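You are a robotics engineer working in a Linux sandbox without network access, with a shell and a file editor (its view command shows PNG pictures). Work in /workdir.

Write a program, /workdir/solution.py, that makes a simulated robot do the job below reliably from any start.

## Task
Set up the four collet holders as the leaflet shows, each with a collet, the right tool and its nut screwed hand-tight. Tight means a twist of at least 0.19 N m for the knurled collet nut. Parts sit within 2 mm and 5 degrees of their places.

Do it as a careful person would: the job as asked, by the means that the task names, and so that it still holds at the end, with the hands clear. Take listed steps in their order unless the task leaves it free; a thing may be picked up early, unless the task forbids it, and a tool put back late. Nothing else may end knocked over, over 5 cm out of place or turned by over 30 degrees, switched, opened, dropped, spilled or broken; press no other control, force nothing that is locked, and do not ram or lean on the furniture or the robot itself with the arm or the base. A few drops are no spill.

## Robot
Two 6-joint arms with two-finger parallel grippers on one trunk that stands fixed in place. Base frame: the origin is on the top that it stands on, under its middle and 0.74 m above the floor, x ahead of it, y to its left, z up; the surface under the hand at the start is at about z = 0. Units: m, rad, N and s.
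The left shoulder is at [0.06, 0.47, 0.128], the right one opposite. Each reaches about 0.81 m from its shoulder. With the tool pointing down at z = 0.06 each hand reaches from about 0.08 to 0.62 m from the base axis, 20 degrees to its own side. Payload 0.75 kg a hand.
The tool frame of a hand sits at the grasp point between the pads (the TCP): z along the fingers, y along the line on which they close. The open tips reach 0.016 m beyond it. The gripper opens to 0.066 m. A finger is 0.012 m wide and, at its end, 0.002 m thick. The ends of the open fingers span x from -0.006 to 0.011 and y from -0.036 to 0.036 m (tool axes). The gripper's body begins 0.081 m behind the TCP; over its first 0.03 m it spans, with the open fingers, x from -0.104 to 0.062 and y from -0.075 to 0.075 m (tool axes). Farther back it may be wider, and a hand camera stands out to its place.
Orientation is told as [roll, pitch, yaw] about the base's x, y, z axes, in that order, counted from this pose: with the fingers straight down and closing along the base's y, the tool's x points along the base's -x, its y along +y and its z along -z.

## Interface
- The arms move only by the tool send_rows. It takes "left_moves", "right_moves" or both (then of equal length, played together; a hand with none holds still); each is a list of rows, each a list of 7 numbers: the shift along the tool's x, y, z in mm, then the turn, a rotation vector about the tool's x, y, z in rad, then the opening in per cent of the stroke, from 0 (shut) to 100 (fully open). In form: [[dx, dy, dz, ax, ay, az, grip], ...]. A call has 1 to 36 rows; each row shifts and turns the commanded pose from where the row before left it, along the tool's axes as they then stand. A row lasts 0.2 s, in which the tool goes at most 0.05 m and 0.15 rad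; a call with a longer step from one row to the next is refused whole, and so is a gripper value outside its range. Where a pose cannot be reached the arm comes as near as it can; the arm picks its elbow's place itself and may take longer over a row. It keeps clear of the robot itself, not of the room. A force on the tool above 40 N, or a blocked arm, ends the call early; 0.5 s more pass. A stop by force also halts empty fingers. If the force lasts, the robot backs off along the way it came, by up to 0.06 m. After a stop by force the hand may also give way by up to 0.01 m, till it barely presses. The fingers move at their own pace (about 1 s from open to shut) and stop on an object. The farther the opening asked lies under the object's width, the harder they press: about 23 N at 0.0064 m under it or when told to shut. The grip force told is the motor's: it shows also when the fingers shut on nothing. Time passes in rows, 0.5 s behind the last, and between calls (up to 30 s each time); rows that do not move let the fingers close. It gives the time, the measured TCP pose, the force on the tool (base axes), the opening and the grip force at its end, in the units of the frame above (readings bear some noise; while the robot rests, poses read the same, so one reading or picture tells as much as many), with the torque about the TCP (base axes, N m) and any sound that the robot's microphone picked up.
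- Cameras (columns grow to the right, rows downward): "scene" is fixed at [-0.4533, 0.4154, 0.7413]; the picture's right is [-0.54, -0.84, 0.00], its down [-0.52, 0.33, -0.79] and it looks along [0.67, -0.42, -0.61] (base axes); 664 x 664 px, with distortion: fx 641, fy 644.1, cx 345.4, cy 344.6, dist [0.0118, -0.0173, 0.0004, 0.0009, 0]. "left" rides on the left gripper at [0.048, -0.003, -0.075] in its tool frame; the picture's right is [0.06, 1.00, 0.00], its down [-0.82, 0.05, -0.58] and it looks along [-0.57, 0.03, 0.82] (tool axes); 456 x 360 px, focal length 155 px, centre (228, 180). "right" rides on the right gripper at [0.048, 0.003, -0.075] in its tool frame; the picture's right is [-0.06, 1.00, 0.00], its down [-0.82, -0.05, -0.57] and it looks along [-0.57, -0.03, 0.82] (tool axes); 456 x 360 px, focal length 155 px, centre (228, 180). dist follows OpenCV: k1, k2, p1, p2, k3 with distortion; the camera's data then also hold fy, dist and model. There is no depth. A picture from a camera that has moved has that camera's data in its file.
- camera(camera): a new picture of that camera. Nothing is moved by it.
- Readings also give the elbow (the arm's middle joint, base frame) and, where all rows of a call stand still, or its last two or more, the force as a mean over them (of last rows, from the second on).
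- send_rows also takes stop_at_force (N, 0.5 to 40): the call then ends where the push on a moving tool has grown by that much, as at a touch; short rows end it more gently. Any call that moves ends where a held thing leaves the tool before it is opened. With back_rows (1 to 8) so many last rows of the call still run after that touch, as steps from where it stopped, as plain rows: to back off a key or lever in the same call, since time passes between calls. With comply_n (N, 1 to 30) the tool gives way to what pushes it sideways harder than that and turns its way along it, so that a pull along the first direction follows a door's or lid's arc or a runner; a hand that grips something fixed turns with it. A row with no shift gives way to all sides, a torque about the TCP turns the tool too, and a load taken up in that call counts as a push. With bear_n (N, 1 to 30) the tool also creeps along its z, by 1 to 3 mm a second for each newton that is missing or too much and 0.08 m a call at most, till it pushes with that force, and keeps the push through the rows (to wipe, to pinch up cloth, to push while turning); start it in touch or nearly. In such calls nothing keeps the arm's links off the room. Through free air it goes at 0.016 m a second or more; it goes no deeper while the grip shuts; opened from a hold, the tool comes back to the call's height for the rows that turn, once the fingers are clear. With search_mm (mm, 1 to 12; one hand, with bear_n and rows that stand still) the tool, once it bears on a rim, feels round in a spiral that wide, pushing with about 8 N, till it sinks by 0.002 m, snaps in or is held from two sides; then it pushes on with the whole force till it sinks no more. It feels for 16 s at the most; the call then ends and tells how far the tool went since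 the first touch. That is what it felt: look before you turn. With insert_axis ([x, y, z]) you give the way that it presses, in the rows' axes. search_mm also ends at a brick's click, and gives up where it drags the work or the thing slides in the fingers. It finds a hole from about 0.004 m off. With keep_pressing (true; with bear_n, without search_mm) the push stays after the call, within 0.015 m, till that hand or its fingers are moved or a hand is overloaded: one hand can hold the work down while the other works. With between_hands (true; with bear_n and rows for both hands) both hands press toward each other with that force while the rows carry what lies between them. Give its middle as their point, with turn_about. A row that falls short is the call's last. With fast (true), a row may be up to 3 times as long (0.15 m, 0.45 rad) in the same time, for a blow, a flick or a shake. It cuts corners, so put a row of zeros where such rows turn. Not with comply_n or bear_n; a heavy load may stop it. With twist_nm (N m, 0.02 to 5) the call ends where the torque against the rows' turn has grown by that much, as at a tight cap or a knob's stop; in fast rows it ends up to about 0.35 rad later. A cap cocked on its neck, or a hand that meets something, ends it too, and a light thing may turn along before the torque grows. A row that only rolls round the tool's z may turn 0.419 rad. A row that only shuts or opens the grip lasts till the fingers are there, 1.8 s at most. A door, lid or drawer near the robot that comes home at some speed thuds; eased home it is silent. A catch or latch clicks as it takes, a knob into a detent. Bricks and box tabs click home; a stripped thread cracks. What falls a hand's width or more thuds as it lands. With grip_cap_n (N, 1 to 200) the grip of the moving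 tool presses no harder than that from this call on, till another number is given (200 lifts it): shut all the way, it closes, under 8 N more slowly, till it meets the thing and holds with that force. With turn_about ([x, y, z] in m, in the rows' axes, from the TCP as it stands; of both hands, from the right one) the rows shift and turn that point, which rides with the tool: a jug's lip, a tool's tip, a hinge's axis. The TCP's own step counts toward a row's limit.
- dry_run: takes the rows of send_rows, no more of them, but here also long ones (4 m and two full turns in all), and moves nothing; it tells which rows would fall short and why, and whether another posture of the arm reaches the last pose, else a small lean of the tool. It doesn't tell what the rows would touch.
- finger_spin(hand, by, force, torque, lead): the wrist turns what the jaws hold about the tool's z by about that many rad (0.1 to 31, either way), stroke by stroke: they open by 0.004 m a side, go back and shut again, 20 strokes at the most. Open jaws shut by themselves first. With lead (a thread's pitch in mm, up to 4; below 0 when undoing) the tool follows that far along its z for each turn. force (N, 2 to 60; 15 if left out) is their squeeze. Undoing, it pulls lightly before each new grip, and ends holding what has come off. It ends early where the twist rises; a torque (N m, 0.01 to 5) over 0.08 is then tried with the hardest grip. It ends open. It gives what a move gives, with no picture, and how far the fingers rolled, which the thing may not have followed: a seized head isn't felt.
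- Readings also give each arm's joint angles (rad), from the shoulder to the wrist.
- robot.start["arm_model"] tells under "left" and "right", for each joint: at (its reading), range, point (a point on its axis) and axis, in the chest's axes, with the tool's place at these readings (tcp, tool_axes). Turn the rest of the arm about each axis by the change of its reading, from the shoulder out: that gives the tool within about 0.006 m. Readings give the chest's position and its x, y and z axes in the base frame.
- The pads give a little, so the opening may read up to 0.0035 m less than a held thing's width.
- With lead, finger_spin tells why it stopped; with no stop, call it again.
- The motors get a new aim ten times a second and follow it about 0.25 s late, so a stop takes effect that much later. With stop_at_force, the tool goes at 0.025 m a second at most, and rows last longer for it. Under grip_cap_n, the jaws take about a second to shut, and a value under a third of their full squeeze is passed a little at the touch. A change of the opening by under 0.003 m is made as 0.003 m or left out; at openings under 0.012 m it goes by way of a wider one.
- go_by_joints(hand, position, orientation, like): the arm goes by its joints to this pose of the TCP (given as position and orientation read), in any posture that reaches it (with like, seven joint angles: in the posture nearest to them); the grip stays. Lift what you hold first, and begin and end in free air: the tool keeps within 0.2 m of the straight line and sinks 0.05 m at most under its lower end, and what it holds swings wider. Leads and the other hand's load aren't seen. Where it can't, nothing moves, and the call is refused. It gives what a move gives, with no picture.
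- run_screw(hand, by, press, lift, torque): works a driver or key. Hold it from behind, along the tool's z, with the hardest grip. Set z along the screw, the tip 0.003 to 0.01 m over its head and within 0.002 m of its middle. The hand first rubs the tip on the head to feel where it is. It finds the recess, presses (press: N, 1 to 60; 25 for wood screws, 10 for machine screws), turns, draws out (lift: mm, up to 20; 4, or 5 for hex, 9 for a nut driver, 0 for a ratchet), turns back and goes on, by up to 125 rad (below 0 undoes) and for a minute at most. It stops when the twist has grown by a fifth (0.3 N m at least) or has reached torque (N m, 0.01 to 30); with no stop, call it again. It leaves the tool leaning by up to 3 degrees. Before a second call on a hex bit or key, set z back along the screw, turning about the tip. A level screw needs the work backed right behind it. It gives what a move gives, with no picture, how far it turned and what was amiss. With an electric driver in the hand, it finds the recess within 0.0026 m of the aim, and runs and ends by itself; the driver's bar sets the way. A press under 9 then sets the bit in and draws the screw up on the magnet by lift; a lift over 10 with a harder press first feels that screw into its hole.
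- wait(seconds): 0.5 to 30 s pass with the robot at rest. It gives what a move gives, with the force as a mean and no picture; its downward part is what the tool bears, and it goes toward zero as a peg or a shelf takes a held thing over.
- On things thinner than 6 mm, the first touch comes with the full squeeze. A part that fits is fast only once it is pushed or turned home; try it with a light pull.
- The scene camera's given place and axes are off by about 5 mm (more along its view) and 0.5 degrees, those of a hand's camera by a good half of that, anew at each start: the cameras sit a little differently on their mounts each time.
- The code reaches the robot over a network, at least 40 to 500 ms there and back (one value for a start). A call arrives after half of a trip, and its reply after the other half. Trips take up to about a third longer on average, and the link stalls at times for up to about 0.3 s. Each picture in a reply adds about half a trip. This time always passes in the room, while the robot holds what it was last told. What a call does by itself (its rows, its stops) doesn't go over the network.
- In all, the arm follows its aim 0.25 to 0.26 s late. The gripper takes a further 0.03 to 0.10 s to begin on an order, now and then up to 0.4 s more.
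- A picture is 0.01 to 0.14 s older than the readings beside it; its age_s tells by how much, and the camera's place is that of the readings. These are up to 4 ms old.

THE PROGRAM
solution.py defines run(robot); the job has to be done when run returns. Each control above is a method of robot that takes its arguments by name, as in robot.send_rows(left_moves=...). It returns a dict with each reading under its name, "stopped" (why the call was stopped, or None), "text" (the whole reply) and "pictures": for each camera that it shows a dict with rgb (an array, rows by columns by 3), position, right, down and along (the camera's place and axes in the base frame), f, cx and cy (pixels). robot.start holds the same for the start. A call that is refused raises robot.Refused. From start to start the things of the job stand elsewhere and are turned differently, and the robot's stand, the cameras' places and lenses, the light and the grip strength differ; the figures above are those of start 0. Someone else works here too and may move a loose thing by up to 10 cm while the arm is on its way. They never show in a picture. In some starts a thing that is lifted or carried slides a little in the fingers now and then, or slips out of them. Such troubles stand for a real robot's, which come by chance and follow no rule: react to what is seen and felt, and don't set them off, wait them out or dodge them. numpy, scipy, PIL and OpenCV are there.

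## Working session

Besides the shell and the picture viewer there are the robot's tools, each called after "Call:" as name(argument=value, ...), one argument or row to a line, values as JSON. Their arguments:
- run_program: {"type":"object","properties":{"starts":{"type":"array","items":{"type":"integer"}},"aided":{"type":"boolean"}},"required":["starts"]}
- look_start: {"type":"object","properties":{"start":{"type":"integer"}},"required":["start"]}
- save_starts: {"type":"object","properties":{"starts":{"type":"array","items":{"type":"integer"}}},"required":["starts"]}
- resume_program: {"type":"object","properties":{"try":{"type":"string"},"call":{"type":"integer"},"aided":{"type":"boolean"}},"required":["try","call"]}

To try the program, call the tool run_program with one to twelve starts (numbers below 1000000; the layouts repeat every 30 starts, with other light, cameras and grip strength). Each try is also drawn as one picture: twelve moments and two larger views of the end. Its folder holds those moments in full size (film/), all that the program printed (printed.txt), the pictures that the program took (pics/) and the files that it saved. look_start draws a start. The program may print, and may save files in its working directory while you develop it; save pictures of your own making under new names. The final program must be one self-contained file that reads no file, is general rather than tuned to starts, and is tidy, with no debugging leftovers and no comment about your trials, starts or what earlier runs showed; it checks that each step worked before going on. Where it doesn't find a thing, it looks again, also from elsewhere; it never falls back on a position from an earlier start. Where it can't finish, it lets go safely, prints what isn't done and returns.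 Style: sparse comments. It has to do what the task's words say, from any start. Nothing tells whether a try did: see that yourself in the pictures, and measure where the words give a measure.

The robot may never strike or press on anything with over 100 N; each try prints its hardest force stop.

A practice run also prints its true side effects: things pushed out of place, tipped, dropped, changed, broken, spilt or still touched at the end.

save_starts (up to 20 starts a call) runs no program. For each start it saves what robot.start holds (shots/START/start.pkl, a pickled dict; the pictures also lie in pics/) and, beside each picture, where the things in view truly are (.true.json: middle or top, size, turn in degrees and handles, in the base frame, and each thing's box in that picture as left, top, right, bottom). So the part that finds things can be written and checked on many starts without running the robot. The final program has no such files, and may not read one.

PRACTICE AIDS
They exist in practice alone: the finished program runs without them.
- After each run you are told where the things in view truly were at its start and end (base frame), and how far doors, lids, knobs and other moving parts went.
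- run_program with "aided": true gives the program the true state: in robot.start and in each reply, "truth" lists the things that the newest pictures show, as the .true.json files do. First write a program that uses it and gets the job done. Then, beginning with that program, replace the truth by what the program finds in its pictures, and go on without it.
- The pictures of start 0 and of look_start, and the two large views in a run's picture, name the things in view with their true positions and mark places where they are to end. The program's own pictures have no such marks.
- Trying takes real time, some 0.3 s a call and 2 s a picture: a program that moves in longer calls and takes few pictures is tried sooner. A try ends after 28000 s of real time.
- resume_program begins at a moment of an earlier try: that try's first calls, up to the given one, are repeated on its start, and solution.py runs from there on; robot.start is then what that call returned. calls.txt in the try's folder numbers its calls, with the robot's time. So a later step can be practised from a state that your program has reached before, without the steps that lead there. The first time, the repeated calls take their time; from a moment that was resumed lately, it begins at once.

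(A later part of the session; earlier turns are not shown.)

```bash
cd /workdir && cat dev/p4.py dev/p6.py && grep -n "def mosaic" -A22 dev/p2.py
```

```text
from p3 import *  #DEV


# ---------------------------------------------------------------- the bench

FEET = np.array([[0.06, 0.47, 0], [0.06, -0.47, 0]])    # of the arms
MAST = Pose(0.08 * UP, turn([0, -0.32, 0])).out(column(0.025, -0.03, 0.45, 0.012))    # the arms avoid it themselves


class Part:
    """A collet, tool or nut; its frame is on the surface under it and points along it when it lies."""

    def __init__(self, kind, frame, posture=UPRIGHT):
        self.kind, self.frame, self.posture = kind, frame, posture
        self.laid_out = False           # by a hand, so that it lies flat and free

    @property
    def pose(self):
        return resting(self.kind, tilt_of(self.kind, self.posture), self.frame)

    @property
    def in_block(self):
        return self.kind in TOOLS and self.posture == UPRIGHT

    def points(self):
        return self.pose.out(column(self.kind.radius, 0, self.kind.height))

    def is_near(self, place, distance):
        return norm(level(place - self.frame.p)) < distance


def fit_frame(picture, outline, frame, prior):
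    """Fits a level thing's place, and its yaw if the prior has a fourth number; gives the frame and the fit."""
    def moved(x):
        return frame.moved(np.r_[x[:3], 0, 0, x[3:].sum()])

    def model(x):
        seen = picture.pose.inverse() @ moved(x)
        return outline(seen.inverse().p), seen

    fit = Fit(picture, model, prior)
    trace("frame", picture, fit)  #DEV
    return moved(fit.x), fit


def fit_standing(picture, part, spread, sink=MM):
    """A standing collet or nut as a picture shows it, and how well it shows."""
    def fit(posture):
        frame, found = fit_frame(picture, partial(part_outline, part.kind, posture), part.frame, [spread, spread, sink])
        return Part(part.kind, frame, posture), found.score * min(1, found.seen / 20)

    found, score = fit(part.posture)
    if part.kind is NUT and picture.steepness(found.points()) > 0.5:
        posture = INVERTED if bore_is_wide(picture, found.frame) else UPRIGHT
        if posture != part.posture:
            return fit(posture)
    return found, score


def borne_out(part, pictures):
    """Whether the steepest of some other pictures agrees; from its head, a lying collet looks like a standing one."""
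    points = part.points()
    picture = max(pictures, key=lambda view: view.steepness(points), default=None)
    if part.kind is NUT or picture is None or picture.steepness(points) < 0.65:
        return True
    return fit_standing(picture, part, 4 * MM)[1] > 0.55


def fit_block(picture, height, frame, spread):
    """A block's frame as a picture shows it, or None."""
    prior = [spread, spread, 1.3 * MM, 10 * spread]
    frame, fit = fit_frame(picture, partial(block_outline, height), Pose(level(frame.p), frame.R), prior)
    return frame if fit.score * min(1, fit.seen / 40) > 0.4 else None


class Bench:
    """What stands where."""

    def __init__(self, calibration):
        self.calibration = calibration
        self.leaflet, self.blocks, self.parts = None, {}, []
        self.loads = [[] for _ in range(4)]
        self.lifted, self.mistaken = [], []     # parts once taken up, and those that another look did not bear out

    def holder(self, index):
        return self.calibration.rack().out(holder_place(index))

    def seat(self, index, kind, rise=0.0):
        return standing(*self.holder(index)[:2], z=kind.seat + rise)

    def rim(self, index):
        """The height of what stands highest on a holder."""
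        return max([NOSE_Z] + [kind.seat + kind.height for kind in self.loads[index]])

    def cylinders(self):
        return [[(kind.radius + MM, kind.seat, kind.seat + kind.height) for kind in load] for load in self.loads]

    def missing(self, kind):
        """How many of a kind are neither in a holder nor known to be on the bench."""
        known = [other for load in self.loads for other in load] + [part.kind for part in self.parts]
        return (1 if kind in TOOLS else 4) - known.count(kind)

    def solids(self, skip=None):
        """Points on each thing that a hand has to keep clear of; skip is a part or a block's frame."""
        rack = self.calibration.rack()
        clouds = [column(0.045, 0, 0.045, 0.01), rack.out(box(*RACK)), rack.out(box(0.02, RACK[1] + 0.015, 0.006))]
        clouds += [foot + column(0.115, 0, 0.012, 0.012) for foot in FEET]
        clouds.append(rack.out(sheet([WALL, -0.7, 0], [0, 1.4, 0], 0.45 * UP, 0.03)))
        for index, load in enumerate(self.cylinders()):
            shapes = [(FLANGE_R, RACK[2], FLANGE_Z), (NOSE_R, FLANGE_Z, NOSE_Z), *load]
            clouds += [self.holder(index) + column(*shape) for shape in shapes]
        clouds += [frame.out(box(BLOCK_HALF, BLOCK_HALF, height))
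                   for height, frame in self.blocks.items() if frame is not skip]
        clouds += [part.points() for part in self.parts if part is not skip]
        return clouds + self.paper(LEAFLET_HALF)

    def paper(self, half):
        points = sheet([-0.008, -half, 0], [0, 2 * half, 0], LEAFLET_TOP, 0.012)
        return [self.leaflet.out(points)] if self.leaflet else []

    def points(self, skip=None):
        return np.vstack(self.solids(skip))

    def bare(self, picture, clouds=(), skip=None):
        """A copy of a picture without the things that are known, and without some more clouds of points."""
        picture = copy(picture)
        picture.free = picture.free.copy()
        for cloud in [MAST, *self.solids(skip), *self.paper(LEAFLET_HALF + 0.03), *clouds]:
            picture.cover(picture.pose.into(cloud))
        picture.free = cv2.erode(picture.free, np.ones((3, 3)))
        return picture

    def on_block(self, height, places):
        return height in self.blocks and within(self.blocks[height], BLOCK_HALF, BLOCK_HALF, places)

    def is_open(self, places):
        """Whether a loose part can be at a place, or at each of several."""
        rack = self.calibration.rack()
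        taken = within(rack, RACK[0] + 0.004, RACK[1] + 0.004, places) | self.on_block(TOOL_BLOCK, places)
        taken |= norm(places[..., :2], axis=-1) < 0.05
        for foot in FEET:
            taken |= norm((places - foot)[..., :2], axis=-1) < 0.12
            taken |= within(standing(-0.14, foot[1]), 0.2, 0.1, places)
        if self.leaflet:
            taken |= within(self.leaflet @ standing(0.3, 0), 0.3, LEAFLET_HALF, places)
        return within(rack, WALL - 0.07, 0.6, places) & ~taken

    def is_hidden(self, place, picture):
        posts = [(self.holder(index), NOSE_R, 0, self.rim(index)) for index in range(4)]
        return not hide(samples([place], UP, 1, ANY), picture.pose.p, posts)[0, 6]

    def free_places(self, arm, taker):
        """Roomy places on an arm's half of the bench, best first, for a part that some arm is to take up again."""
        places = lattice([0.27, 0.16 * arm.sign, 0], 0.21, 0.03).reshape(-1, 3)
        room = cKDTree(self.points()[:, :2]).query(places[:, :2])[0]
        rating = np.minimum(room, 0.1) - 0.15 * norm(places - [0.25, 0.2 * arm.sign, 0], axis=1)
        rating -= np.maximum(norm(places - level(taker.shoulder), axis=1) - 0.5, 0)
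        return [places[k] for k in np.argsort(-rating) if room[k] > 0.045 and self.is_open(places[k])]

    def note_parts(self, pictures, doubted=(), least=0.58):
        """Adds the standing collets and nuts that the pictures show, except where some doubted ones were."""
        for kind, z in ((NUT, 0.018), (COLLET, 0.034)):
            if all(kind in load for load in self.loads):
                continue
            seen = [(picture.steepness(place[None]), place, picture) for picture in pictures
                    for place in spots(picture, kind, z) if self.is_open(place) and not self.is_hidden(place, picture)]
            for steepness, place, picture in sorted(seen, key=lambda sighting: -sighting[0]):
                near = (part.is_near(place, 0.6 * part.kind.radius + kind.radius) for part in [*self.parts, *doubted])
                if steepness > 0.55 and not any(near):
                    floor = 0.010 if self.on_block(COLLET_BLOCK, place) else 0.0
                    part, score = fit_standing(picture, Part(kind, standing(*place[:2], z=floor)), 4 * MM)
                    if score > least:
                        sure = borne_out(part, [other for other in pictures if other is not picture])
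                        (self.parts if sure else self.mistaken).append(part)
                        say("noted" if sure else "doubted", self, part)  #DEV

    def note_blocks(self, pictures):
        """Finds the blocks; the one with the tools lies to the right of the rack."""
        for frame in guess_blocks(pictures):
            height = TOOL_BLOCK if self.calibration.rack().into(frame.p)[1] < 0 else COLLET_BLOCK
            picture = max(pictures, key=lambda view: view.steepness(frame.p[None]))
            self.blocks[height] = fit_block(picture, height, frame, 5 * MM) or frame
            log("block", height, frame.p * 1000, bearing(frame.R[:, 0]) / DEG, self.blocks[height].p * 1000)  #DEV

    def note_tools(self, pictures):
        """Tells the tools in the block apart by their colours."""
        holes = self.blocks[TOOL_BLOCK].out(BLOCK_HOLES) + 0.007 * UP
        colours = [tip_colour(pictures, hole) for hole in holes]
        if any(colour is None for colour in colours):
            return
        lifted, mistaken = ({part.kind for part in parts} for parts in (self.lifted, self.mistaken))
        waiting = [kind for kind in TOOLS if self.missing(kind) and kind not in lifted & mistaken]
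        gaps = [{None: min(colour_gap(colour, BLOCK_COLOUR), colour_gap(colour, BENCH_COLOUR)),
                 **{kind: colour_gap(colour, kind.colour) for kind in waiting}} for colour in colours]

        def cost(order):
            absent = set(waiting) - set(order) - lifted
            return sum(gap[kind] for gap, kind in zip(gaps, order)) + 2 * len(absent)

        order = min(permutations(waiting + [None] * 4, 4), key=cost)
        log("TOOLS", [kind and kind.name[:4] for kind in order], np.array(sorted(map(cost, set(permutations(waiting + [None] * 4, 4))))[:2]))  #DEV
        self.parts += [Part(kind, Pose(hole, np.eye(3))) for hole, kind in zip(holes, order) if kind]
        [say("noted", self, part) for part in self.parts if part.in_block]  #DEV

    def guess_on_block(self, picture, kind, height):
        """Score and frame of a part that lies on a block; there even a flank that mirrors the bench stands out."""
        block, half = self.blocks[height], BLOCK_HALF - 3 * MM
        view = self.bare(picture, skip=block)
        top = view.hull(view.pose.into(block.out(box(half, half, 0) + height * UP)))
        view.cold = np.where(top & (abs(view.cold) < 0.09), 0.2, view.cold * (view.cold < BLUE))
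        score, frame = guess_lying([view], kind, partial(within, block, 0.1, 0.1), level(block.p, height), 0.1, MM)
        return score * within(block, half + 6 * MM, half + 6 * MM, frame.p), frame

    def note_lying(self, picture, kind, place):
        """Adds and gives the part that a close picture shows lying near a place, if it does."""
        blocks = [height for height, block in self.blocks.items() if norm(level(block.p - place)) < 0.13]
        guesses = [self.guess_on_block(picture, kind, height) for height in blocks if self.refit(picture, height)]
        score, frame = guess_lying([self.bare(picture)], kind, self.is_open, level(place), 0.12, MM)
        guesses.append((score * (norm(level(frame.p - place)) < 0.07), frame))
        score, frame = max(guesses, key=lambda guess: guess[0])
        log("LYING", kind.name, "score %.2f" % score, frame.p * 1000, bearing(frame.R[:, 0]) / DEG)  #DEV
        if score < 0.55:
            return None
        if kind in TOOLS and not tip_ahead(picture, kind, frame.shifted(kind.radius * UP)):
            frame = frame @ standing(0, 0, np.pi)
        self.parts.append(Part(kind, frame, LYING))
        say("noted", self, self.parts[-1])  #DEV
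        return self.parts[-1]

    def refit(self, picture, height, spread=6 * MM):
        """Corrects the place of a block and its tools from a close picture; tells whether it is there."""
        old = self.blocks[height]
        new = fit_block(picture, height, old, spread)
        if new:
            self.blocks[height] = new
            for part in self.parts:
                if part.in_block and height == TOOL_BLOCK:
                    part.frame = Pose(new.out(old.into(part.frame.p)), part.frame.R)
        return new is not None

    def locate(self, picture, part, spread):
        """Corrects a standing part's place from a close picture; tells whether it is there."""
        if part.in_block:
            return self.refit(picture, TOOL_BLOCK, spread)
        found, score = fit_standing(picture, part, spread, min(spread, 2 * MM))
        there = score > (0.33 if part.kind is NUT else 0.48)
        if there:
            part.frame, part.posture = found.frame, found.posture
        return there

    def seated_height(self, picture, index, kind):
        """How far a collet or nut stands above its seat in a holder, or None where none shows."""
        frame, fit = fit_frame(picture, partial(part_outline, kind, UPRIGHT), self.seat(index, kind), [MM, MM, 4 * MM])
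        log("SEATFIT", kind.name, fit.x * 1000, "%.2f" % fit.score)  #DEV
        return frame.p[2] - kind.seat if fit.score > 0.48 else None

    def shows_collet(self, picture, index):
        height = self.seated_height(picture, index, COLLET)
        return height is not None and abs(height) < 3 * MM
from p5 import *  #DEV


# ---------------------------------------------------------------- looking round

# x, y, z, yaw and lean of the left hand; the right one mirrors them.
RACK_VIEWS = ((0.28, 0.10, 0.3, 0, 0), (0.24, 0.04, 0.3, 0.3, 0), (0.34, 0.06, 0.3, -0.3, 0),
              (0.28, 0.16, 0.3, -1.5, 0))
BENCH_VIEWS = ((0.30, 0.12, 0.27, 0, 0.4), (0.24, 0.02, 0.25, -1.57, 0), (0.24, 0.18, 0.25, -1.57, 0),
               (0.26, 0.35, 0.25, -1.57, 0))
WIDE_VIEWS = ((0.36, 0.56, 0.3, 0.6, 0.2), (0.46, 0.32, 0.27, -0.4, 0), (0.40, 0.08, 0.27, -0.6, 0),
              (0.05, 0.22, 0.25, -2.2, 0))


class Scout:
    """Takes the hand cameras round and fills in the bench."""

    def __init__(self, planner):
        self.planner, self.bench, self.arms = planner, planner.bench, planner.arms
        self.pictures = []

    def view(self, arm, x, y, z, yaw=0.0, lean=0.0):
        """A picture from a place, or from as near to it as is safe; None where the hand cannot go there."""
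        goal, points = Pose([x, y, z], attitude(yaw, lean)), self.bench.points()
        for _ in range(20):
            if arm.headroom(goal) > 0.01 and hand_gap(goal, STROKE, points) > 0.03:
                return self.picture_from(arm, goal)
            goal = goal.shifted(0.01 * unit(level(arm.shoulder - goal.p)))
        return None

    def picture_from(self, arm, goal):
        arm.opening = STROKE
        try:
            self.planner.travel(arm, goal)
        except Trouble:
            log("no view", goal.p)  #DEV
            return None
        return arm.look()

    def views(self, arm, views):
        for x, y, z, yaw, lean in views:
            picture = self.view(arm, x, y * arm.sign, z, yaw * arm.sign, lean)
            if picture:
                yield picture

    def look_at(self, place):
        """A close picture from above a place, or None."""
        for height, lean, arm in product((0.065, 0.11, 0.16), (-0.25, 0.1), self.planner.nearest_arms(place)):
            held = Pose([0.02, 0, height], attitude(0, lean)).inverse()
            hand = self.planner.best_hand(arm, spun(Pose(place, np.eye(3))), held, STROKE, 0.02, 0.02)
            if hand and self.planner.route(arm, hand, STROKE):
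                return self.picture_from(arm, hand)
        return None

    def calibrate(self, arm):
        """Finds the rack and learns the arm's errors from it."""
        loads = self.bench.cylinders()
        first = next((picture for picture in self.views(arm, RACK_VIEWS) if arm.find_rack(picture, loads)), None)
        if first is None:
            raise Trouble("the rack was not found")
        pictures = [first]
        for x, y, z, yaw in ((0, 0.06, 0.17, -0.6), (0.02, 0.10, 0.17, 0.5), (-0.02, 0.2, 0.24, -1.4)):
            picture = self.view(arm, *self.bench.calibration.rack().out(np.array([x, y * arm.sign, z])), yaw * arm.sign)
            if picture:
                arm.sight_rack(picture, loads)
                pictures.append(picture)
        return pictures

    def survey(self, first=False):
        bench, pictures = self.bench, self.pictures
        pictures.clear()
        for arm in self.arms:
            pictures += self.calibrate(arm) if first else []
            pictures += self.views(arm, BENCH_VIEWS)
        for picture in pictures:
            picture.arm.place(picture)
        bench.leaflet = guess_leaflet(pictures) or bench.leaflet
        log("leaflet", bench.leaflet and (bench.leaflet.p * 1000, bearing(bench.leaflet.R[:, 0]) / DEG), "rack", bench.calibration.x[:3] * 1000)  #DEV
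        bench.parts = []
        bench.note_blocks(pictures)
        bench.note_parts(pictures, bench.mistaken)
        self.study_tools()
        if any(bench.missing(kind) > 0 for kind in KINDS):
            for arm in self.arms[::-1]:
                pictures += self.views(arm, WIDE_VIEWS)
            if len(bench.blocks) < 2:
                bench.note_blocks(pictures)
                self.study_tools()
            bench.note_parts(pictures, bench.mistaken)
            for part in bench.mistaken[::-1]:
                if bench.missing(part.kind) > 0 and not part.in_block:
                    self.examine(part.kind, level(part.frame.p))
            for kind in KINDS:
                self.search(kind)
        log("SURVEY missing", [bench.missing(kind) for kind in KINDS])  #DEV

    def study_tools(self):
        bench, pictures = self.bench, []
        if TOOL_BLOCK in bench.blocks and any(bench.missing(kind) for kind in TOOLS):
            for yaw in (0.0, 1.0, -0.8, 1.8):
                block = bench.blocks[TOOL_BLOCK]
                arm = self.planner.nearest_arms(block.p)[0]
                picture = self.view(arm, *level(block.p + 0.03 * heading(yaw), 0.16), yaw)
                frame = picture and fit_block(picture, TOOL_BLOCK, block, 8 * MM)
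                if frame:
                    bench.blocks[TOOL_BLOCK] = frame
                    pictures.append(picture)
                if len(pictures) == 2:
                    break
            bench.note_tools(pictures)

    def search(self, kind):
        """Looks for a fallen part: near where it was taken up, on the blocks, then all over the bench."""
        bench, tried = self.bench, []

        def scan(centre, half):
            bare = [bench.bare(picture, tried) for picture in self.pictures]
            score, frame = guess_lying(bare, kind, bench.is_open, level(centre), half, 3 * MM)
            log("SEARCH", kind.name, half, "%.2f" % score, frame.p * 1000)  #DEV
            if score > 0.3:
                tried.append(frame.p + column(0.03, 0, 0.01))
                self.examine(kind, frame.p)

        looks = 2 * [partial(scan, part.frame.p, 0.18) for part in bench.lifted if part.kind is kind][-1:]
        looks += [partial(self.examine, kind, level(block.p, height + 0.03)) for height, block in bench.blocks.items()]
        for look in looks + 5 * [partial(scan, [0.25, 0], 0.6)]:
            if bench.missing(kind) > 0:
                look()

    def examine(self, kind, place):
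        """Notes what stands at a place, or the part of a kind that lies there."""
        bench, picture = self.bench, self.look_at(place)
        if picture is None:
            return None
        if within(bench.calibration.rack(), RACK[0] + 0.06, RACK[1] + 0.06, place):
            picture.arm.sight_rack(picture, bench.cylinders())
        self.pictures.append(picture)
        bench.note_parts([picture], least=0.5)
        return bench.note_lying(picture, kind, place) if bench.missing(kind) > 0 else None
106:def mosaic(pictures, feature, points):
107-    """A feature's mean over the pictures that show each point, else 0."""
108-    total, count = 0, 1e-3
109-    for picture in pictures:
110-        values, seen = picture.sample(feature(picture).astype(np.float32), points)
111-        weight = seen * unit(picture.pose.p - points)[..., 2] ** 3
112-        total, count = total + values * weight, count + weight
113-    return total / count
114-
115-
116-def match(image, template):
117-    return cv2.filter2D(image.astype(np.float32), -1, template.astype(np.float32), borderType=cv2.BORDER_CONSTANT)
118-
119-
120-def best_match(points, layers, templates, half, yaws):
121-    """Score and frame where templates(x, y), one for each layer, agree best with the layers."""
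122-    cells = lattice(np.zeros(3), half, points[1, 0, 0] - points[0, 0, 0])
123-    best = (-np.inf, None)
124-    for yaw in yaws:
125-        patterns = templates(*(cells @ turn([0, 0, yaw]))[..., :2].transpose(2, 0, 1))
126-        score = sum(map(match, layers, patterns)) / sum(abs(pattern).sum() for pattern in patterns)
127-        if score.max() > best[0]:
128-            best = (score.max(), standing(*points.reshape(-1, 3)[score.argmax(), :2], yaw))
```

```bash
cd /workdir && grep -h "TROUBLE" runs/02[5-8]*/log.txt | sed 's/^[ 0-9.]*//' | sed 's/[0-9.]\+/N/g' | cut -c1-200 | sort | uniq -c | sort -rn | head -40; cat dev/x11.py; sed -n 1,60p dev/p1.py
```

```text
     47 TROUBLE collet N the collet slipped out
     45 TROUBLE nut N the nut slipped out
     24 TROUBLE silver spot drill N no silver spot drill was found
     19 TROUBLE collet N the collet is not where it was
     17 TROUBLE silver spot drill N the silver spot drill slipped out
     17 TROUBLE black reamer N the black reamer slipped out
     15 TROUBLE silver spot drill N no silver spot drill is within reach
     15 TROUBLE brown countersink N no brown countersink is within reach
     11 TROUBLE black reamer N no black reamer was found
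     10 TROUBLE brown countersink N the brown countersink slipped out
      9 TROUBLE brown countersink N no brown countersink was found
      8 TROUBLE nut N no nut was found
      8 TROUBLE gold twist drill N no gold twist drill was found
      7 TROUBLE gold twist drill N the gold twist drill slipped out
      6 TROUBLE collet N stopped in row N (left hand): the held thing left the tool; the commanded pose is now the measured one
      6 TROUBLE collet N no collet is within reach
      4 TROUBLE gold twist drill N stopped in row N (right hand): the held thing left the tool; the commanded pose is now the measured one
      3 TROUBLE nut N stopped in row N (right hand): the held thing left the tool; the commanded pose is now the measured one
      3 TROUBLE collet N no collet was found
      3 TROUBLE black reamer N no black reamer is within reach
      2 TROUBLE nut N stopped in row N (left hand): the held thing left the tool; the commanded pose is now the measured one
      1 TROUBLE silver spot drill N the silver spot drill was missed
      1 TROUBLE nut N the arm fell short
      1 TROUBLE nut N a move was refused: row N steps farther than a row can; nothing moved
      1 TROUBLE gold twist drill N the gold twist drill does not go in
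      1 TROUBLE gold twist drill N stopped in row N (right hand): the force on the tool passed its limit at N N (the readings are from after the stop); the commanded pose is now the measured one
      1 TROUBLE collet N the collet does not sit in TN
      1 TROUBLE collet N stopped in row N (right hand): the force on the tool passed its limit at N N (the readings are from after the stop); the commanded pose is now the measured one
      1 TROUBLE brown countersink N the brown countersink does not go in
      1 TROUBLE brown countersink N stopped in row N (right hand): the held thing left the tool; the commanded pose is now the measured one
      1 TROUBLE brown countersink N stopped in row N (right hand): the force on the tool passed its limit at N N (the readings are from after the stop); the commanded pose is now the measured one
      1 TROUBLE black reamer N the black reamer was missed
      1 TROUBLE black reamer N the black reamer does not go in
def experiment(robot):
    rng = np.random.default_rng(int(abs(robot.start['right_position'][0]*1e5 + robot.start['left_position'][1]*1e4)))
    todo = {(k, int(i)) for k, n in (('collet', 2), ('tool', 1), ('nut', 2)) for i in rng.permutation(4)[:n]}
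    log('DROPS', todo)
    job = Job(robot)
    insert = job.insert
    def dropping(arm, hand, index, mouth, end):
        kind = arm.part.kind; key = ('tool' if kind in TOOLS else kind.name, index)
        if key in todo:
            todo.remove(key)
            goal = arm.above(hand_for(hand, arm.held, Pose(level(job.bench.holder(index), job.bench.rim(index)), np.eye(3))), .04)
            job.planner.make_way(arm)
            poses = job.planner.route(arm, goal, arm.width, (kind, arm.held))
            if poses:
                cm = arm.commands(arm.joints_along(poses))[:34]; k = int(rng.integers(0, min(len(cm) - 1, 6)))
                cm = cm[:k + 3]; rows = arm.rows([a for a, _ in cm])
                for r in rows[k:]: r[6] = 100*opening_for(kind)/STROKE
                log('DROP', kind.name, index, k, len(poses), poses[k].p*1000); print('DROP', kind.name, index)
                arm.send(rows, *cm[-1]); arm.grip(0)
        return insert(arm, hand, index, mouth, end)
    job.insert = dropping
    try:
        job.work()
    except Trouble as trouble:
        print(f"Stopped: {trouble}")
    job.finish()
"""Sets up the four collet holders: collets first, then tools, then nuts, as on the leaflet."""
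from collections import namedtuple
from contextlib import suppress
from copy import copy
from functools import partial
from itertools import permutations, product

import cv2
import numpy as np
from numpy.linalg import norm
from scipy.spatial import cKDTree
from scipy.spatial.transform import Rotation

MM = 0.001
DEG = np.pi / 180
UP = np.array([0.0, 0.0, 1.0])

RACK = (0.0332, 0.160, 0.035)       # half width, half length, height
PITCH = 0.080
FLANGE_R, FLANGE_Z = 0.025, 0.0472
NOSE_R, MOUTH_R, NOSE_Z = 0.0152, 0.0126, 0.0771

COLLET_BLOCK, TOOL_BLOCK = 0.020, 0.032     # heights
BLOCK_HALF, BLOCK_HOLES = 0.0495, np.array(list(product((-0.027, 0.027), (-0.027, 0.027), [0])))
LEAFLET_HALF, LEAFLET_TOP = 0.210, np.array([0.141, 0, 0.265])
WALL = 0.42                         # behind the rack

# A part's frame is at the middle of its foot. profile: (radius, height) in mm; hold: where it is gripped;
# seat: the height of its foot in a holder; taper: how much it slopes when it lies; colour: relative to the bench.
Kind = namedtuple("Kind", "name radius height hold seat profile taper colour")
COLLET = Kind("collet", 0.0125, 0.034, 0.028, 0.055, ((8.7, 0), (12.3, 25), (12.4, 30), (9.5, 34)), 8, None)
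NUT = Kind("nut", 0.021, 0.024, 0.012, 0.068, ((20, 0), (21, 1), (21, 21), (18, 24)), 0, None)
TOOLS = (Kind("silver spot drill", 0.006, 0.072, 0.052, 0.047, ((6, 0), (6, 67), (0.5, 72)), 0, (0.7, 0.81, 1.05)),
         Kind("gold twist drill", 0.006, 0.085, 0.058, 0.047, ((6, 0), (6, 82), (0.5, 85)), 0, (0.67, 0.62, 0.35)),
         Kind("brown countersink", 0.006, 0.073, 0.052, 0.047, ((6, 0), (6, 55), (8, 58), (8, 65), (0.5, 73)), 2,
              (0.5, 0.33, 0.3)),
         Kind("black reamer", 0.006, 0.081, 0.058, 0.047, ((6, 0), (6, 49), (4, 52), (4.8, 64), (4.8, 81)), 0,
              (0.22, 0.31, 0.52)))                  # for T1 to T4
KINDS, FLUTED = (COLLET, *TOOLS, NUT), TOOLS[1:]
BLOCK_COLOUR, BENCH_COLOUR = (0.36, 0.68, 1.29), (1, 1, 1)
BLUE = 0.47                         # only the blocks are colder in colour

UPRIGHT, LYING, INVERTED = range(3)
ANY, BRIGHTER, DARKER, WARMER, COLDER = range(5)    # how the outer side of an edge differs


# ---------------------------------------------------------------- geometry

def turn(vector):
    return cv2.Rodrigues(np.asarray(vector, float))[0]


def turn_of(matrix):
    return Rotation.from_matrix(matrix).as_rotvec()


def unit(vector):
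    return vector / (norm(vector, axis=-1, keepdims=True) + 1e-12)
```

```bash
cd /workdir && cat dev/p5.py
```

```text
from p4 import *  #DEV


# ---------------------------------------------------------------- planning

SPINS = np.arange(24) * 15 * DEG
MARGINS = (0.012, 0.005)
SHOVE = 0.045

# held: the part's pose in the hand, or None if it is shoved; take, put: the hand's poses at the two ends;
# stop: the part's posture if it does not go on to a holder.
Plan = namedtuple("Plan", "arm part held take put stop")


def hold_on(kind, lean, at=None):
    """A part's pose in a hand that leans against its axis and holds it at some height above its foot."""
    R = attitude(0, lean)
    pad = PAD * [0.5, 1, 1] if kind is NUT else PAD
    return Pose((at or kind.hold) * UP - R @ pad, R).inverse()


def hand_for(like, held, pose):
    """The hand's pose nearest to a given one that has the held part at a pose."""
    R = turn(cross(like.R @ held.R[:, 2], pose.R[:, 2])) @ like.R
    return Pose(pose.p - R @ held.p, R)


def opening_for(kind):
    return 2 * kind.radius + (0.016 if kind is NUT else 0.02)


def spun(pose, spins=SPINS):
    return [pose @ standing(0, 0, spin) for spin in spins]


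def headway(part, hand):
    """How far a hand has to rise from its grip for the fingertips to clear the part."""
    return part.points()[:, 2].max() + 0.007 + TIP - hand.p[2]


def hand_gap(hand, opening, points):
    """Room between the hand and some points or the bench; the fingers' share counts double."""
    def gap(*spans):
        return np.sqrt(sum(np.maximum(np.maximum(low - v, v - high), 0) ** 2 for v, low, high in spans).min(initial=1))

    x, y, z = hand.into(points).T
    y, depth = abs(y), np.clip(TIP - z, 0, 0.097)
    fingers = gap((x, -MM - 0.16 * depth, 7 * MM + 0.3 * depth), (z, -0.081, TIP),
                  (y, opening / 2, opening / 2 + np.minimum(3 * MM + 0.55 * depth, 0.042)))
    body = gap((x, -0.104, 0.062), (y, 0, 0.075), (z, -0.22, -0.081))
    camera = gap((x, 0.03, 0.066), (y, 0, 0.025), (z, -0.1, -0.07))
    bench = hand.out(np.array(list(product((-0.104, 0.066), (-0.075, 0.075), [-0.075]))))[:, 2].min()
    return min(2 * fingers, body, camera, bench)


def travel_gap(hand, opening, load, points):
    """Room for a hand on its way; load is the kind that it holds and its pose in the hand, or None."""
    points = points[norm(points - hand.p, axis=1) < 0.28]
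    gap = min(hand_gap(hand, opening, points), 2 * (hand.p[2] - TIP))
    if load:
        kind, pose = load[0], hand @ load[1]
        local = pose.into(points)
        sideways = np.maximum(norm(local[:, :2], axis=1) - kind.radius, 0)
        lengthways = local[:, 2] - np.clip(local[:, 2], 0, kind.height)
        gap = min(gap, np.hypot(2 * sideways, lengthways).min(initial=1), pose.p[2])
    return gap


class Planner:
    """Finds grips and clear ways, and keeps the idle arm out of them."""

    def __init__(self, bench, arms):
        self.bench, self.arms = bench, arms

    def nearest_arms(self, place):
        return sorted(self.arms, key=lambda arm: norm(arm.shoulder - place))

    def route(self, arm, goal, opening, load=None, skip=None, before=()):
        """Poses up, across and down to a goal that keep clear of everything, or None."""
        start, points = before[-1] if before else arm.pose, self.bench.points(skip)
        a, b = arm.polar(start), arm.polar(goal)
        shares = np.linspace(0, 1, int((abs(b - a) / [0.06, 0.03, 1, 0.1, 0.1, 0.1]).max()) + 3)
        tight = []
        for rise, pull in product((0, 0.03, 0.06, 0.1, 0.15), (0, 0.05, 0.12, -0.08)):
            across = []
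            for share in shares:
                way = a + (b - a) * share
                way[1] = max(way[1] - pull * np.sin(np.pi * share), min(way[1], 0.24))
                way[2] = max(a[2], b[2]) + rise
                across.append(arm.above(arm.from_polar(*way), 0))
            gap = min(travel_gap(pose, opening, load, points) for pose in across)
            corners = [start, across[0], *across, across[-1], goal]
            poses = [pose for p, q in zip(corners, corners[1:]) for pose in straight(p, q)]
            if gap > 0.035 and arm.can_follow([*before, *poses]):
                return poses
            if 0.008 < gap <= 0.035:
                tight.append((gap, poses))
        tight.sort(key=lambda option: -option[0])
        return next((poses for _, poses in tight[:8] if arm.can_follow([*before, *poses])), None)

    def make_way(self, arm):
        for other in self.arms:
            if other is not arm:
                self.park(other)

    def park(self, arm):
        goal = Pose([0.30, 0.47 * arm.sign, 0.28], attitude(0))
        if norm(arm.pose.p - goal.p) > 0.05:
            arm.follow(self.route(arm, goal, arm.opening) or straight(arm.pose, goal))

    def travel(self, arm, goal, skip=None):
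        self.make_way(arm)
        poses = self.route(arm, goal, arm.opening or arm.width, arm.part and (arm.part.kind, arm.held), skip)
        if poses is None:
            raise Trouble("there is no clear way")
        arm.follow(poses)

    def best_hand(self, arm, poses, held, opening, rise, margin, points=None, square=False):
        """The clearest hand pose that has the held part at one of some poses and can be come down to."""
        points, rated = self.bench.points() if points is None else points, []
        points = points[norm(points - poses[0].p, axis=1) < 0.33]
        for pose in poses:
            hand = pose @ held.inverse()
            if abs(hand.R[2, 1]) < 0.05 and hand.R[2, 2] < -0.45 and arm.headroom(hand) > rise:
                yaw = abs(arm.polar(hand)[3])
                gap = min(hand_gap(hand.shifted(z * UP), opening, points) for z in (0, 0.015, 0.035, 0.06))
                if gap > margin and yaw < 2.8:
                    along_rack = abs(hand.R[:, 1] @ self.bench.calibration.rack().R[:, 1])
                    rated.append((min(gap, 0.025) - 0.003 * yaw + 0.012 * along_rack * square, hand))
        rated.sort(key=lambda option: -option[0])
        if rated:
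            self.make_way(arm)
        return next((hand for _, hand in rated[:10] if arm.can_reach(hand, rise)), None)

    def seat_hand(self, arm, index, kind, held, margin):
        seat = self.bench.seat(index, kind, 4 * MM)
        rise = self.bench.rim(index) + 0.012 - seat.p[2]
        return self.best_hand(arm, spun(seat), held, opening_for(kind), rise, margin, square=True)

    def take_hand(self, arm, part, held, margin):
        points = self.bench.points(part)
        above = points[points[:, 2] > part.frame.p[2] + 3 * MM]
        return self.best_hand(arm, spun(part.pose), held, opening_for(part.kind), 0.07, margin, above)

    def connects(self, plan, rise):
        """Whether there are ways to the part and from there to above where it goes."""
        arm, part, held, take, put, _ = plan
        self.make_way(arm)
        there = self.route(arm, arm.above(take, headway(part, take) + 0.035), opening_for(part.kind), None, part)
        return there and self.route(arm, arm.above(put, rise), 2 * part.kind.radius, (part.kind, held), part,
                                    [*there, take, take.shifted(0.045 * UP)])

    def direct(self, parts, index):
        """A plan that brings one of some parts straight to a holder."""
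        seats = {}
        for margin, part in product(MARGINS, parts):
            kind = part.kind
            if part.posture == UPRIGHT:
                leans = (0, 10, -10, 20, 30, 38, 45, 52) + (() if kind in TOOLS else (-20, -30))
            else:
                leans = (-46, -52, 54, 60) if kind in TOOLS and part.laid_out else ()
            for lean, arm in product(leans, self.nearest_arms(self.bench.holder(index))):
                held = hold_on(kind, lean * DEG)
                if (arm, lean, margin) not in seats:
                    seats[arm, lean, margin] = self.seat_hand(arm, index, kind, held, margin)
                put = seats[arm, lean, margin]
                plan = Plan(arm, part, held, put and self.take_hand(arm, part, held, margin), put, None)
                if plan.take and self.connects(plan, self.bench.rim(index) + 0.026 - kind.seat):
                    return plan
        return None

    def rest_hands(self, arm, part, held, tilt, margin, taker):
        """Hand poses that set a held part down at roomy places; one that will lie is laid so that it can be raised."""
        kind, lies = part.kind, abs(np.cos(tilt)) < 0.7
        sideways = np.radians([[90], [-90], [120], [-120], [60], [-60], [150], [-150], [180], [30], [-30]])
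        for place, yaws in product(self.bench.free_places(arm, taker)[:4], sideways if lies else [SPINS]):
            frames = [standing(*place[:2], bearing(arm.shoulder - place) + yaw) for yaw in yaws]
            poses = [pose for frame in frames for pose in spun(resting(kind, tilt, frame), (0, np.pi))]
            hand = self.best_hand(arm, poses, held, opening_for(kind), 0.06, margin, self.bench.points(part))
            laid = Part(kind, frames[0], LYING)
            if hand and (not lies or self.take_hand(arm, laid, hold_on(kind, -46 * DEG), margin)):
                yield hand

    def relay(self, parts, index):
        """A plan that sets one of some parts down at a roomy place, turned toward upright where that can be."""
        for raised, margin, part in product((1, 0), MARGINS, parts):
            kind, posture = part.kind, part.posture - raised
            if posture < (LYING if kind in TOOLS else UPRIGHT):
                continue
            tilt = tilt_of(kind, posture) + 10 * DEG * raised
            halfway = (tilt + tilt_of(kind, part.posture)) / 2
            heights = (0.5, 0.3, 0.7, 0.13, 0.87) if kind in TOOLS else (0.5,)
            for arm, share, lean, side in product(self.nearest_arms(part.frame.p), heights, (4, 9, -15, 20), (-1, 1)):
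                held = hold_on(kind, side * halfway + lean * DEG, share * kind.height)
                take = self.take_hand(arm, part, held, margin)
                taker = self.nearest_arms(self.bench.holder(index))[0] if posture == UPRIGHT else arm
                for put in self.rest_hands(arm, part, held, tilt, margin, taker) if take else ():
                    plan = Plan(arm, part, held, take, put, posture)
                    if self.connects(plan, 0.06):
                        return plan
        return None

    def ways_out(self, part):
        """Where and which way a lying part can be pushed, the roomiest first; pushed near an end, it swings."""
        points, kind, ways = self.bench.points(part), part.kind, []
        tree, shares = cKDTree(points[points[:, 2] < 0.04, :2]), np.linspace(0, 1, 15)
        spine, along, across = part.pose.out(np.outer(shares, kind.height * UP)), *part.frame.R.T[:2]
        pushes = [(spine[0], along, 1), (spine[-1], -along, 1)]
        pushes += [(spine[at] - kind.radius * way, way, swing) for way in (across, -across)
                   for at, swing in ((7, 1), (1, shares[::-1]), (13, shares))]
        for touch, way, swing in pushes:
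            step = SHOVE * np.outer(swing, way)
            room = np.array([tree.query((spine + share * step)[:, :2])[0] for share in np.linspace(0, 1, 8)])
            end = (spine + step).mean(0)
            if room.min() > min(room[0].min(), kind.radius) - 3 * MM and self.bench.is_open(end):
                ways.append((np.minimum(room[-1], 0.05).mean() - 0.1 * norm(end - [0.22, 0, 0]), touch, way))
        return [way[1:] for way in sorted(ways, key=lambda way: -way[0])]

    def shove(self, parts):
        """A plan that pushes one of some lying parts out of a cramped place with the shut fingertips."""
        lying = [part for part in parts if part.posture == LYING and not part.frame.p[2]]
        for margin, part in product((0.008, 0.003), lying):
            arms, others = self.nearest_arms(part.frame.p), self.bench.points(part)
            for (touch, way), back in product(self.ways_out(part), (0.013, 0.009, 0.02)):
                start, stroke = standing(*(touch - back * way)[:2], bearing(way)), (SHOVE + back - 0.005) * way
                swept = np.vstack([part.points(), *(others - share * stroke for share in np.linspace(0, 1, 5))])
                for lean, arm in product((0, 15, -15, 35, -35), arms):
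                    tips = hold_on(part.kind, lean * DEG, 0.009)
                    take = self.best_hand(arm, spun(start), tips, 0, 0.07, margin, swept)
                    put = take and take.shifted(stroke)
                    if put and arm.can_reach(put, 0.07) and self.route(arm, arm.above(take, 0.07), arm.width):
                        return Plan(arm, part, None, take, put, LYING)
        return None

    def plan(self, kind, index):
        """The next move toward having a part of a kind in a holder; the outer holders get the outer parts."""
        waiting = [other for other, load in enumerate(self.bench.loads) if kind not in load]
        side = 1 if index == min(waiting) else -1
        parts = [part for part in self.bench.parts if part.kind is kind]
        parts.sort(key=lambda part: -side * part.frame.p[1])
        plan = self.direct(parts, index) or self.relay(parts, index) or self.shove(parts)
        if plan is None:
            raise Trouble(f"no {kind.name} is within reach" if parts else f"no {kind.name} was found")
        if plan.held is None: log("PLAN shove", kind.name, plan.arm.side, plan.part.frame.p * 1000, (plan.put.p - plan.take.p) * 1000, "take", plan.arm.polar(plan.take)[3:] / DEG); return plan  #DEV
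        log("PLAN", kind.name, index, plan.arm.side, "posture", plan.part.posture, "stop", plan.stop, "lean %.0f" % (np.arctan2(-plan.held.R[0, 2], -plan.held.R[2, 2]) / DEG), "at", plan.part.frame.p * 1000, "take", plan.arm.polar(plan.take)[3:] / DEG, "put", plan.arm.polar(plan.put)[3:] / DEG, "gaps %.0f %.0f" % tuple(1000 * hand_gap(h, opening_for(kind), self.bench.points(plan.part)) for h in (plan.take, plan.put)))  #DEV
        return plan
```

```bash
cd /workdir && ls runs | tail -14; grep -n "FEELS\|TROUBLE\|no view\|DROP \|FELL" runs/028_start31/log.txt | cut -c1-220 | head -40; sed -n 1,30p runs/028_start31/printed.txt | cut -c1-250; cat dev/ed.py
```

```text
027_start78
027_start86
028_start31
028_start49
028_start51
028_start68
028_start72
028_start74
028_start75
028_start77
028_start82
028_start85
028_start87
028_start88
137:DROP collet 3 2 22 [265.78 174.94 174.34]
140:TROUBLE collet 3 the collet slipped out
148:FEELS collet 0.0
153:TROUBLE collet 2 stopped in row 3 (right hand): the force on the tool passed its limit at 45 N (the readings are from after the stop); the commanded pose is now the measured one
155:no view [0.3  0.12 0.27]
157:no view [0.24 0.02 0.25]
159:no view [0.24 0.18 0.25]
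161:no view [0.26 0.35 0.25]
163:no view [ 0.3  -0.12  0.27]
165:no view [ 0.24 -0.02  0.25]
167:no view [ 0.24 -0.18  0.25]
169:no view [ 0.26 -0.35  0.25]
DROP collet 3
T4: the collet slipped out
T4: stopped in row 2 (right hand): the force on the tool passed its limit at 50 N (the readings are from after the stop); the commanded pose is now the measured one
T3: stopped in row 3 (right hand): the force on the tool passed its limit at 45 N (the readings are from after the stop); the commanded pose is now the measured one
AttributeError: 'float' object has no attribute 'astype'
def sub(f,*pairs):
    s=open('/workdir/dev/'+f).read()
    for a,b in zip(pairs[::2],pairs[1::2]):
        assert a in s,(f,a)
        s=s.replace(a,b)
    open('/workdir/dev/'+f,'w').write(s)
```

```bash
cd /workdir && sed -n 90,280p dev/p2.py
```

```text
    def update(self, H, surprise, noise):
        gain = np.linalg.solve(H @ self.P @ H.T + noise, H @ self.P).T
        self.x = self.x + gain @ surprise
        rest = np.eye(len(self.x)) - gain @ H
        self.P = rest @ self.P @ rest.T + gain @ noise @ gain.T


# ---------------------------------------------------------------- finding things

def lattice(centre, half, gap):
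    """A level square of points; rows run along x, columns along y."""
    steps = np.arange(-round(half / gap), round(half / gap) + 1) * gap
    return centre + np.stack(np.broadcast_arrays(steps[:, None], steps, 0), -1)


def mosaic(pictures, feature, points):
    """A feature's mean over the pictures that show each point, else 0."""
    total, count = 0, 1e-3
    for picture in pictures:
        values, seen = picture.sample(feature(picture).astype(np.float32), points)
        weight = seen * unit(picture.pose.p - points)[..., 2] ** 3
        total, count = total + values * weight, count + weight
    return total / count


def match(image, template):
    return cv2.filter2D(image.astype(np.float32), -1, template.astype(np.float32), borderType=cv2.BORDER_CONSTANT)


def best_match(points, layers, templates, half, yaws):
    """Score and frame where templates(x, y), one for each layer, agree best with the layers."""
    cells = lattice(np.zeros(3), half, points[1, 0, 0] - points[0, 0, 0])
    best = (-np.inf, None)
    for yaw in yaws:
        patterns = templates(*(cells @ turn([0, 0, yaw]))[..., :2].transpose(2, 0, 1))
        score = sum(map(match, layers, patterns)) / sum(abs(pattern).sum() for pattern in patterns)
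        if score.max() > best[0]:
            best = (score.max(), standing(*points.reshape(-1, 3)[score.argmax(), :2], yaw))
    return best


def steel(picture):
    return (picture.cold > 0.12) & (picture.cold < 0.5)


def guess_rack(picture):
    """The likeliest frame of the rack: a grey-blue bar with four bright holders on it."""
    def templates(x, y):
        inside = (abs(x) < RACK[0]) & (abs(y) < RACK[1])
        around = (abs(x) < RACK[0] + 0.025) & (abs(y) < RACK[1] + 0.025) & ~inside
        holders = np.hypot(x, abs(abs(y) - PITCH) - PITCH / 2) < 0.022
        return inside - 0.7 * around, 2.0 * holders - 0.8 * inside

    points = lattice([0.3, 0, RACK[2]], 0.38, 0.004)
    bar = mosaic([picture], lambda view: steel(view) * 2 - 1, points)
    shine = mosaic([picture], lambda view: steel(view) * np.clip(4 * view.light - 3, -1, 1), points + 0.02 * UP)
    return best_match(points, (bar, shine), templates, 0.2, np.arange(-45, 46, 3) * DEG)[1]


def guess_leaflet(pictures):
    """The frame of the leaflet's lower edge, where white paper meets the bench; x points behind it."""
    def templates(x, y):
        paper = (x > 0) & (x < 0.02) & (abs(y) < LEAFLET_HALF)
        bench = (abs(x + 0.005) < 0.015) & (abs(y) < LEAFLET_HALF + 0.04) & ~paper
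        return [paper - 0.7 * bench]

    def white(view):
        return steel(view) * np.clip(4 * view.light - 3, 0, 1) * 2 - 1

    points = lattice([0.35, 0, 0], 0.5, 0.005)
    score, frame = best_match(points, [mosaic(pictures, white, points)], templates, 0.26, np.arange(-50, 51, 2) * DEG)
    return frame if score > 0.4 else None


def guess_blocks(pictures):
    """Frames of the blue squares."""
    def templates(x, y):
        reach = np.maximum(abs(x), abs(y))
        return [1.5 * (reach < BLOCK_HALF) - 0.5 * (reach < BLOCK_HALF + 0.02)]

    points = lattice([0.25, 0, 0.026], 0.6, 0.004)
    blue, found = mosaic(pictures, lambda view: (view.cold > BLUE) * 2 - 1, points), []
    for _ in range(2):
        score, frame = best_match(points, [blue], templates, 0.1, np.arange(-45, 45, 5) * DEG)
        if score > 0.3:
            found.append(frame)
            blue[norm(points - frame.p, axis=-1) < 0.085] = -1
    return found


def guess_lying(pictures, kind, is_open, centre, half, gap):
    """Score and frame of the likeliest place where a part lies, level with a centre; x runs from foot to top."""
    radii, heights = np.transpose(kind.profile) * MM
    warm = kind in TOOLS and kind.colour[0] > kind.colour[2]
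    shown = 1.0 if kind is NUT else 0.75            # bright flanks mirror the bench

    def templates(x, y):
        beyond = np.maximum(abs(y) - shown * np.interp(x + kind.height / 2, heights, radii), abs(x) - kind.height / 2)
        inside = np.clip(0.5 - beyond / gap, 0, 1)
        around = (1 - inside) * (beyond < 0.008)
        return [inside / inside.sum() - around / around.sum()]

    def tint(view):
        return np.clip((-view.cold if warm else view.cold) / 0.06 - 1.5, -1, 1)

    points = lattice(centre + 1.3 * kind.radius * UP, half, gap)
    layer = np.where(is_open(points), mosaic(pictures, tint, points), -1)
    yaws = np.arange(0, 2 * np.pi, 50 * gap)
    score, frame = best_match(points, [layer], templates, kind.height / 2 + kind.radius + 0.008, yaws)
    return score, frame.shifted(centre[2] * UP)


def tip_ahead(picture, kind, frame):
    """Whether a lying tool's tip is along the frame's x: the flutes make that half uneven and narrower."""
    count = round(kind.height / 2 / MM) - 4
    strip = frame.out(lattice(np.zeros(3), count * MM, MM)[:, count - 7:count + 8])
    shades = cv2.blur(np.log(picture.sample(picture.colour, strip[:, 3:-3])[0]), (1, 3))
    change = ((shades[3:] - shades[:-3]) ** 2).mean((1, 2))
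    width = np.minimum(abs(picture.sample(picture.cold * (picture.cold < BLUE), strip)[0]), 0.2).sum(1)
    return change[count + 2:].mean() / change[:count - 4].mean() > (width[-17:].sum() / width[:17].sum()) ** 4


def bore_is_wide(picture, frame):
    """Whether a standing nut has its threaded end up, where it has no top face round the hole."""
    inner, outer = (np.log(picture.sample(picture.colour, frame.out(ring(NUT.height * UP, radius, 24)[:, :3]))[0])
                    for radius in (0.0127, 0.017))
    return norm(inner - outer, axis=1).mean() > 0.6


def tip_colour(pictures, hole):
    """The colour of what stands in a hole of the tool block, or None where no picture shows it from above."""
    points = level(hole) + column(0.003, 0.062, 0.074, 0.003)
    views = [picture.sample(picture.colour, points) for picture in pictures if unit(picture.pose.p - hole)[2] > 0.8]
    colours = [colour for colour, seen in views if seen.all()]
    return np.median(np.vstack(colours), 0) if colours else None


def colour_gap(colour, other):
    ratio = np.log(colour / other)
    return np.hypot(2 * norm(ratio - ratio.mean()), ratio.mean())


def spots(picture, kind, z):
    """Places on a level where a round thing as large as the kind stands out."""
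    gap = 0.002
    points = lattice(level(picture.pose.p, z), min(0.32, 1.3 * picture.pose.p[2]), gap)
    feature = np.clip(np.minimum(picture.cold - 0.02, 0.5 - picture.cold) / 0.1, 0, 1)
    if kind is NUT:
        feature = np.maximum(feature, np.clip((0.35 - picture.light) / 0.15, 0, 1) * (picture.cold < 0.45))
    values, seen = picture.sample(feature.astype(np.float32), points)
    values = np.where(seen, values, 0.5)
    cells = lattice(np.zeros(3), kind.radius + 0.018, gap)
    reach = norm(cells, axis=-1)
    core = (reach < 0.9 * kind.radius) & (reach > 0.45 * kind.radius)
    belt = (reach > kind.radius + 0.007) & (reach < kind.radius + 0.017)
    sector = np.round(np.arctan2(cells[..., 0], cells[..., 1]) / (np.pi / 4)) % 8
    around = np.sort([match(values, part / part.sum()) for part in (belt & (sector == k) for k in range(8))], 0)
    strength = match(values * seen, core / core.sum()) - around[1:4].mean(0) - 0.25 * around[4:].mean(0)
    peaks = (strength > 0.5) & (strength == cv2.dilate(strength, np.ones((13, 13), np.uint8)))
    peaks[:16] = peaks[-16:] = peaks[:, :16] = peaks[:, -16:] = False
    return points[peaks]


SLIDES = np.arange(-4, 32, 0.25) * MM
ACROSS, ALONG = np.meshgrid(np.linspace(-1, 1, 11), np.linspace(-1, 1.4, 13))


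def tip_patches(picture, kind, seen, slides):
    """Log colours round the tip of a tool whose pose is given in camera axes, with the tool slid down."""
    centres = seen.out((kind.height - 0.7 * kind.radius - slides[:, None, None, None]) * UP)
    rays = unit(centres)
    up = unit(seen.R[:, 2] - rays * (rays @ seen.R[:, 2])[..., None])
    points = centres + kind.radius * (ACROSS[..., None] * cross(rays, up) + ALONG[..., None] * up)
    return np.log(lookup(picture.colour, picture.pixels(points)) + 0.03)


def likeness(tip, patches):
    """How much each patch is like a tool's tip, in colour and in its edges."""
    def correlation(a, b):
        return unit(b.reshape(len(b), -1)) @ unit(a.ravel())

    change = (patches - tip)[:, np.hypot(ACROSS, np.maximum(ALONG, 0)) < 0.85]
    shading = np.clip(np.median(change, 1, keepdims=True).mean(-1, keepdims=True), -0.3, 0.3)
    unlike = sum(np.minimum(abs(change - offset).mean(-1), 0.4).mean(-1) for offset in (0, shading))
    a, b = np.diff(tip, axis=0)[:, 1:-1], np.diff(patches, axis=1)[:, :, 1:-1]
    c, d = (np.minimum(norm(edges, axis=-1), 0.3) for edges in (a, b))
    return (0.45 * correlation(a.clip(-0.25, 0.25), b.clip(-0.25, 0.25))
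            + 0.3 * correlation(c - c.mean(), d - d.mean((1, 2), keepdims=True)) - unlike)
```

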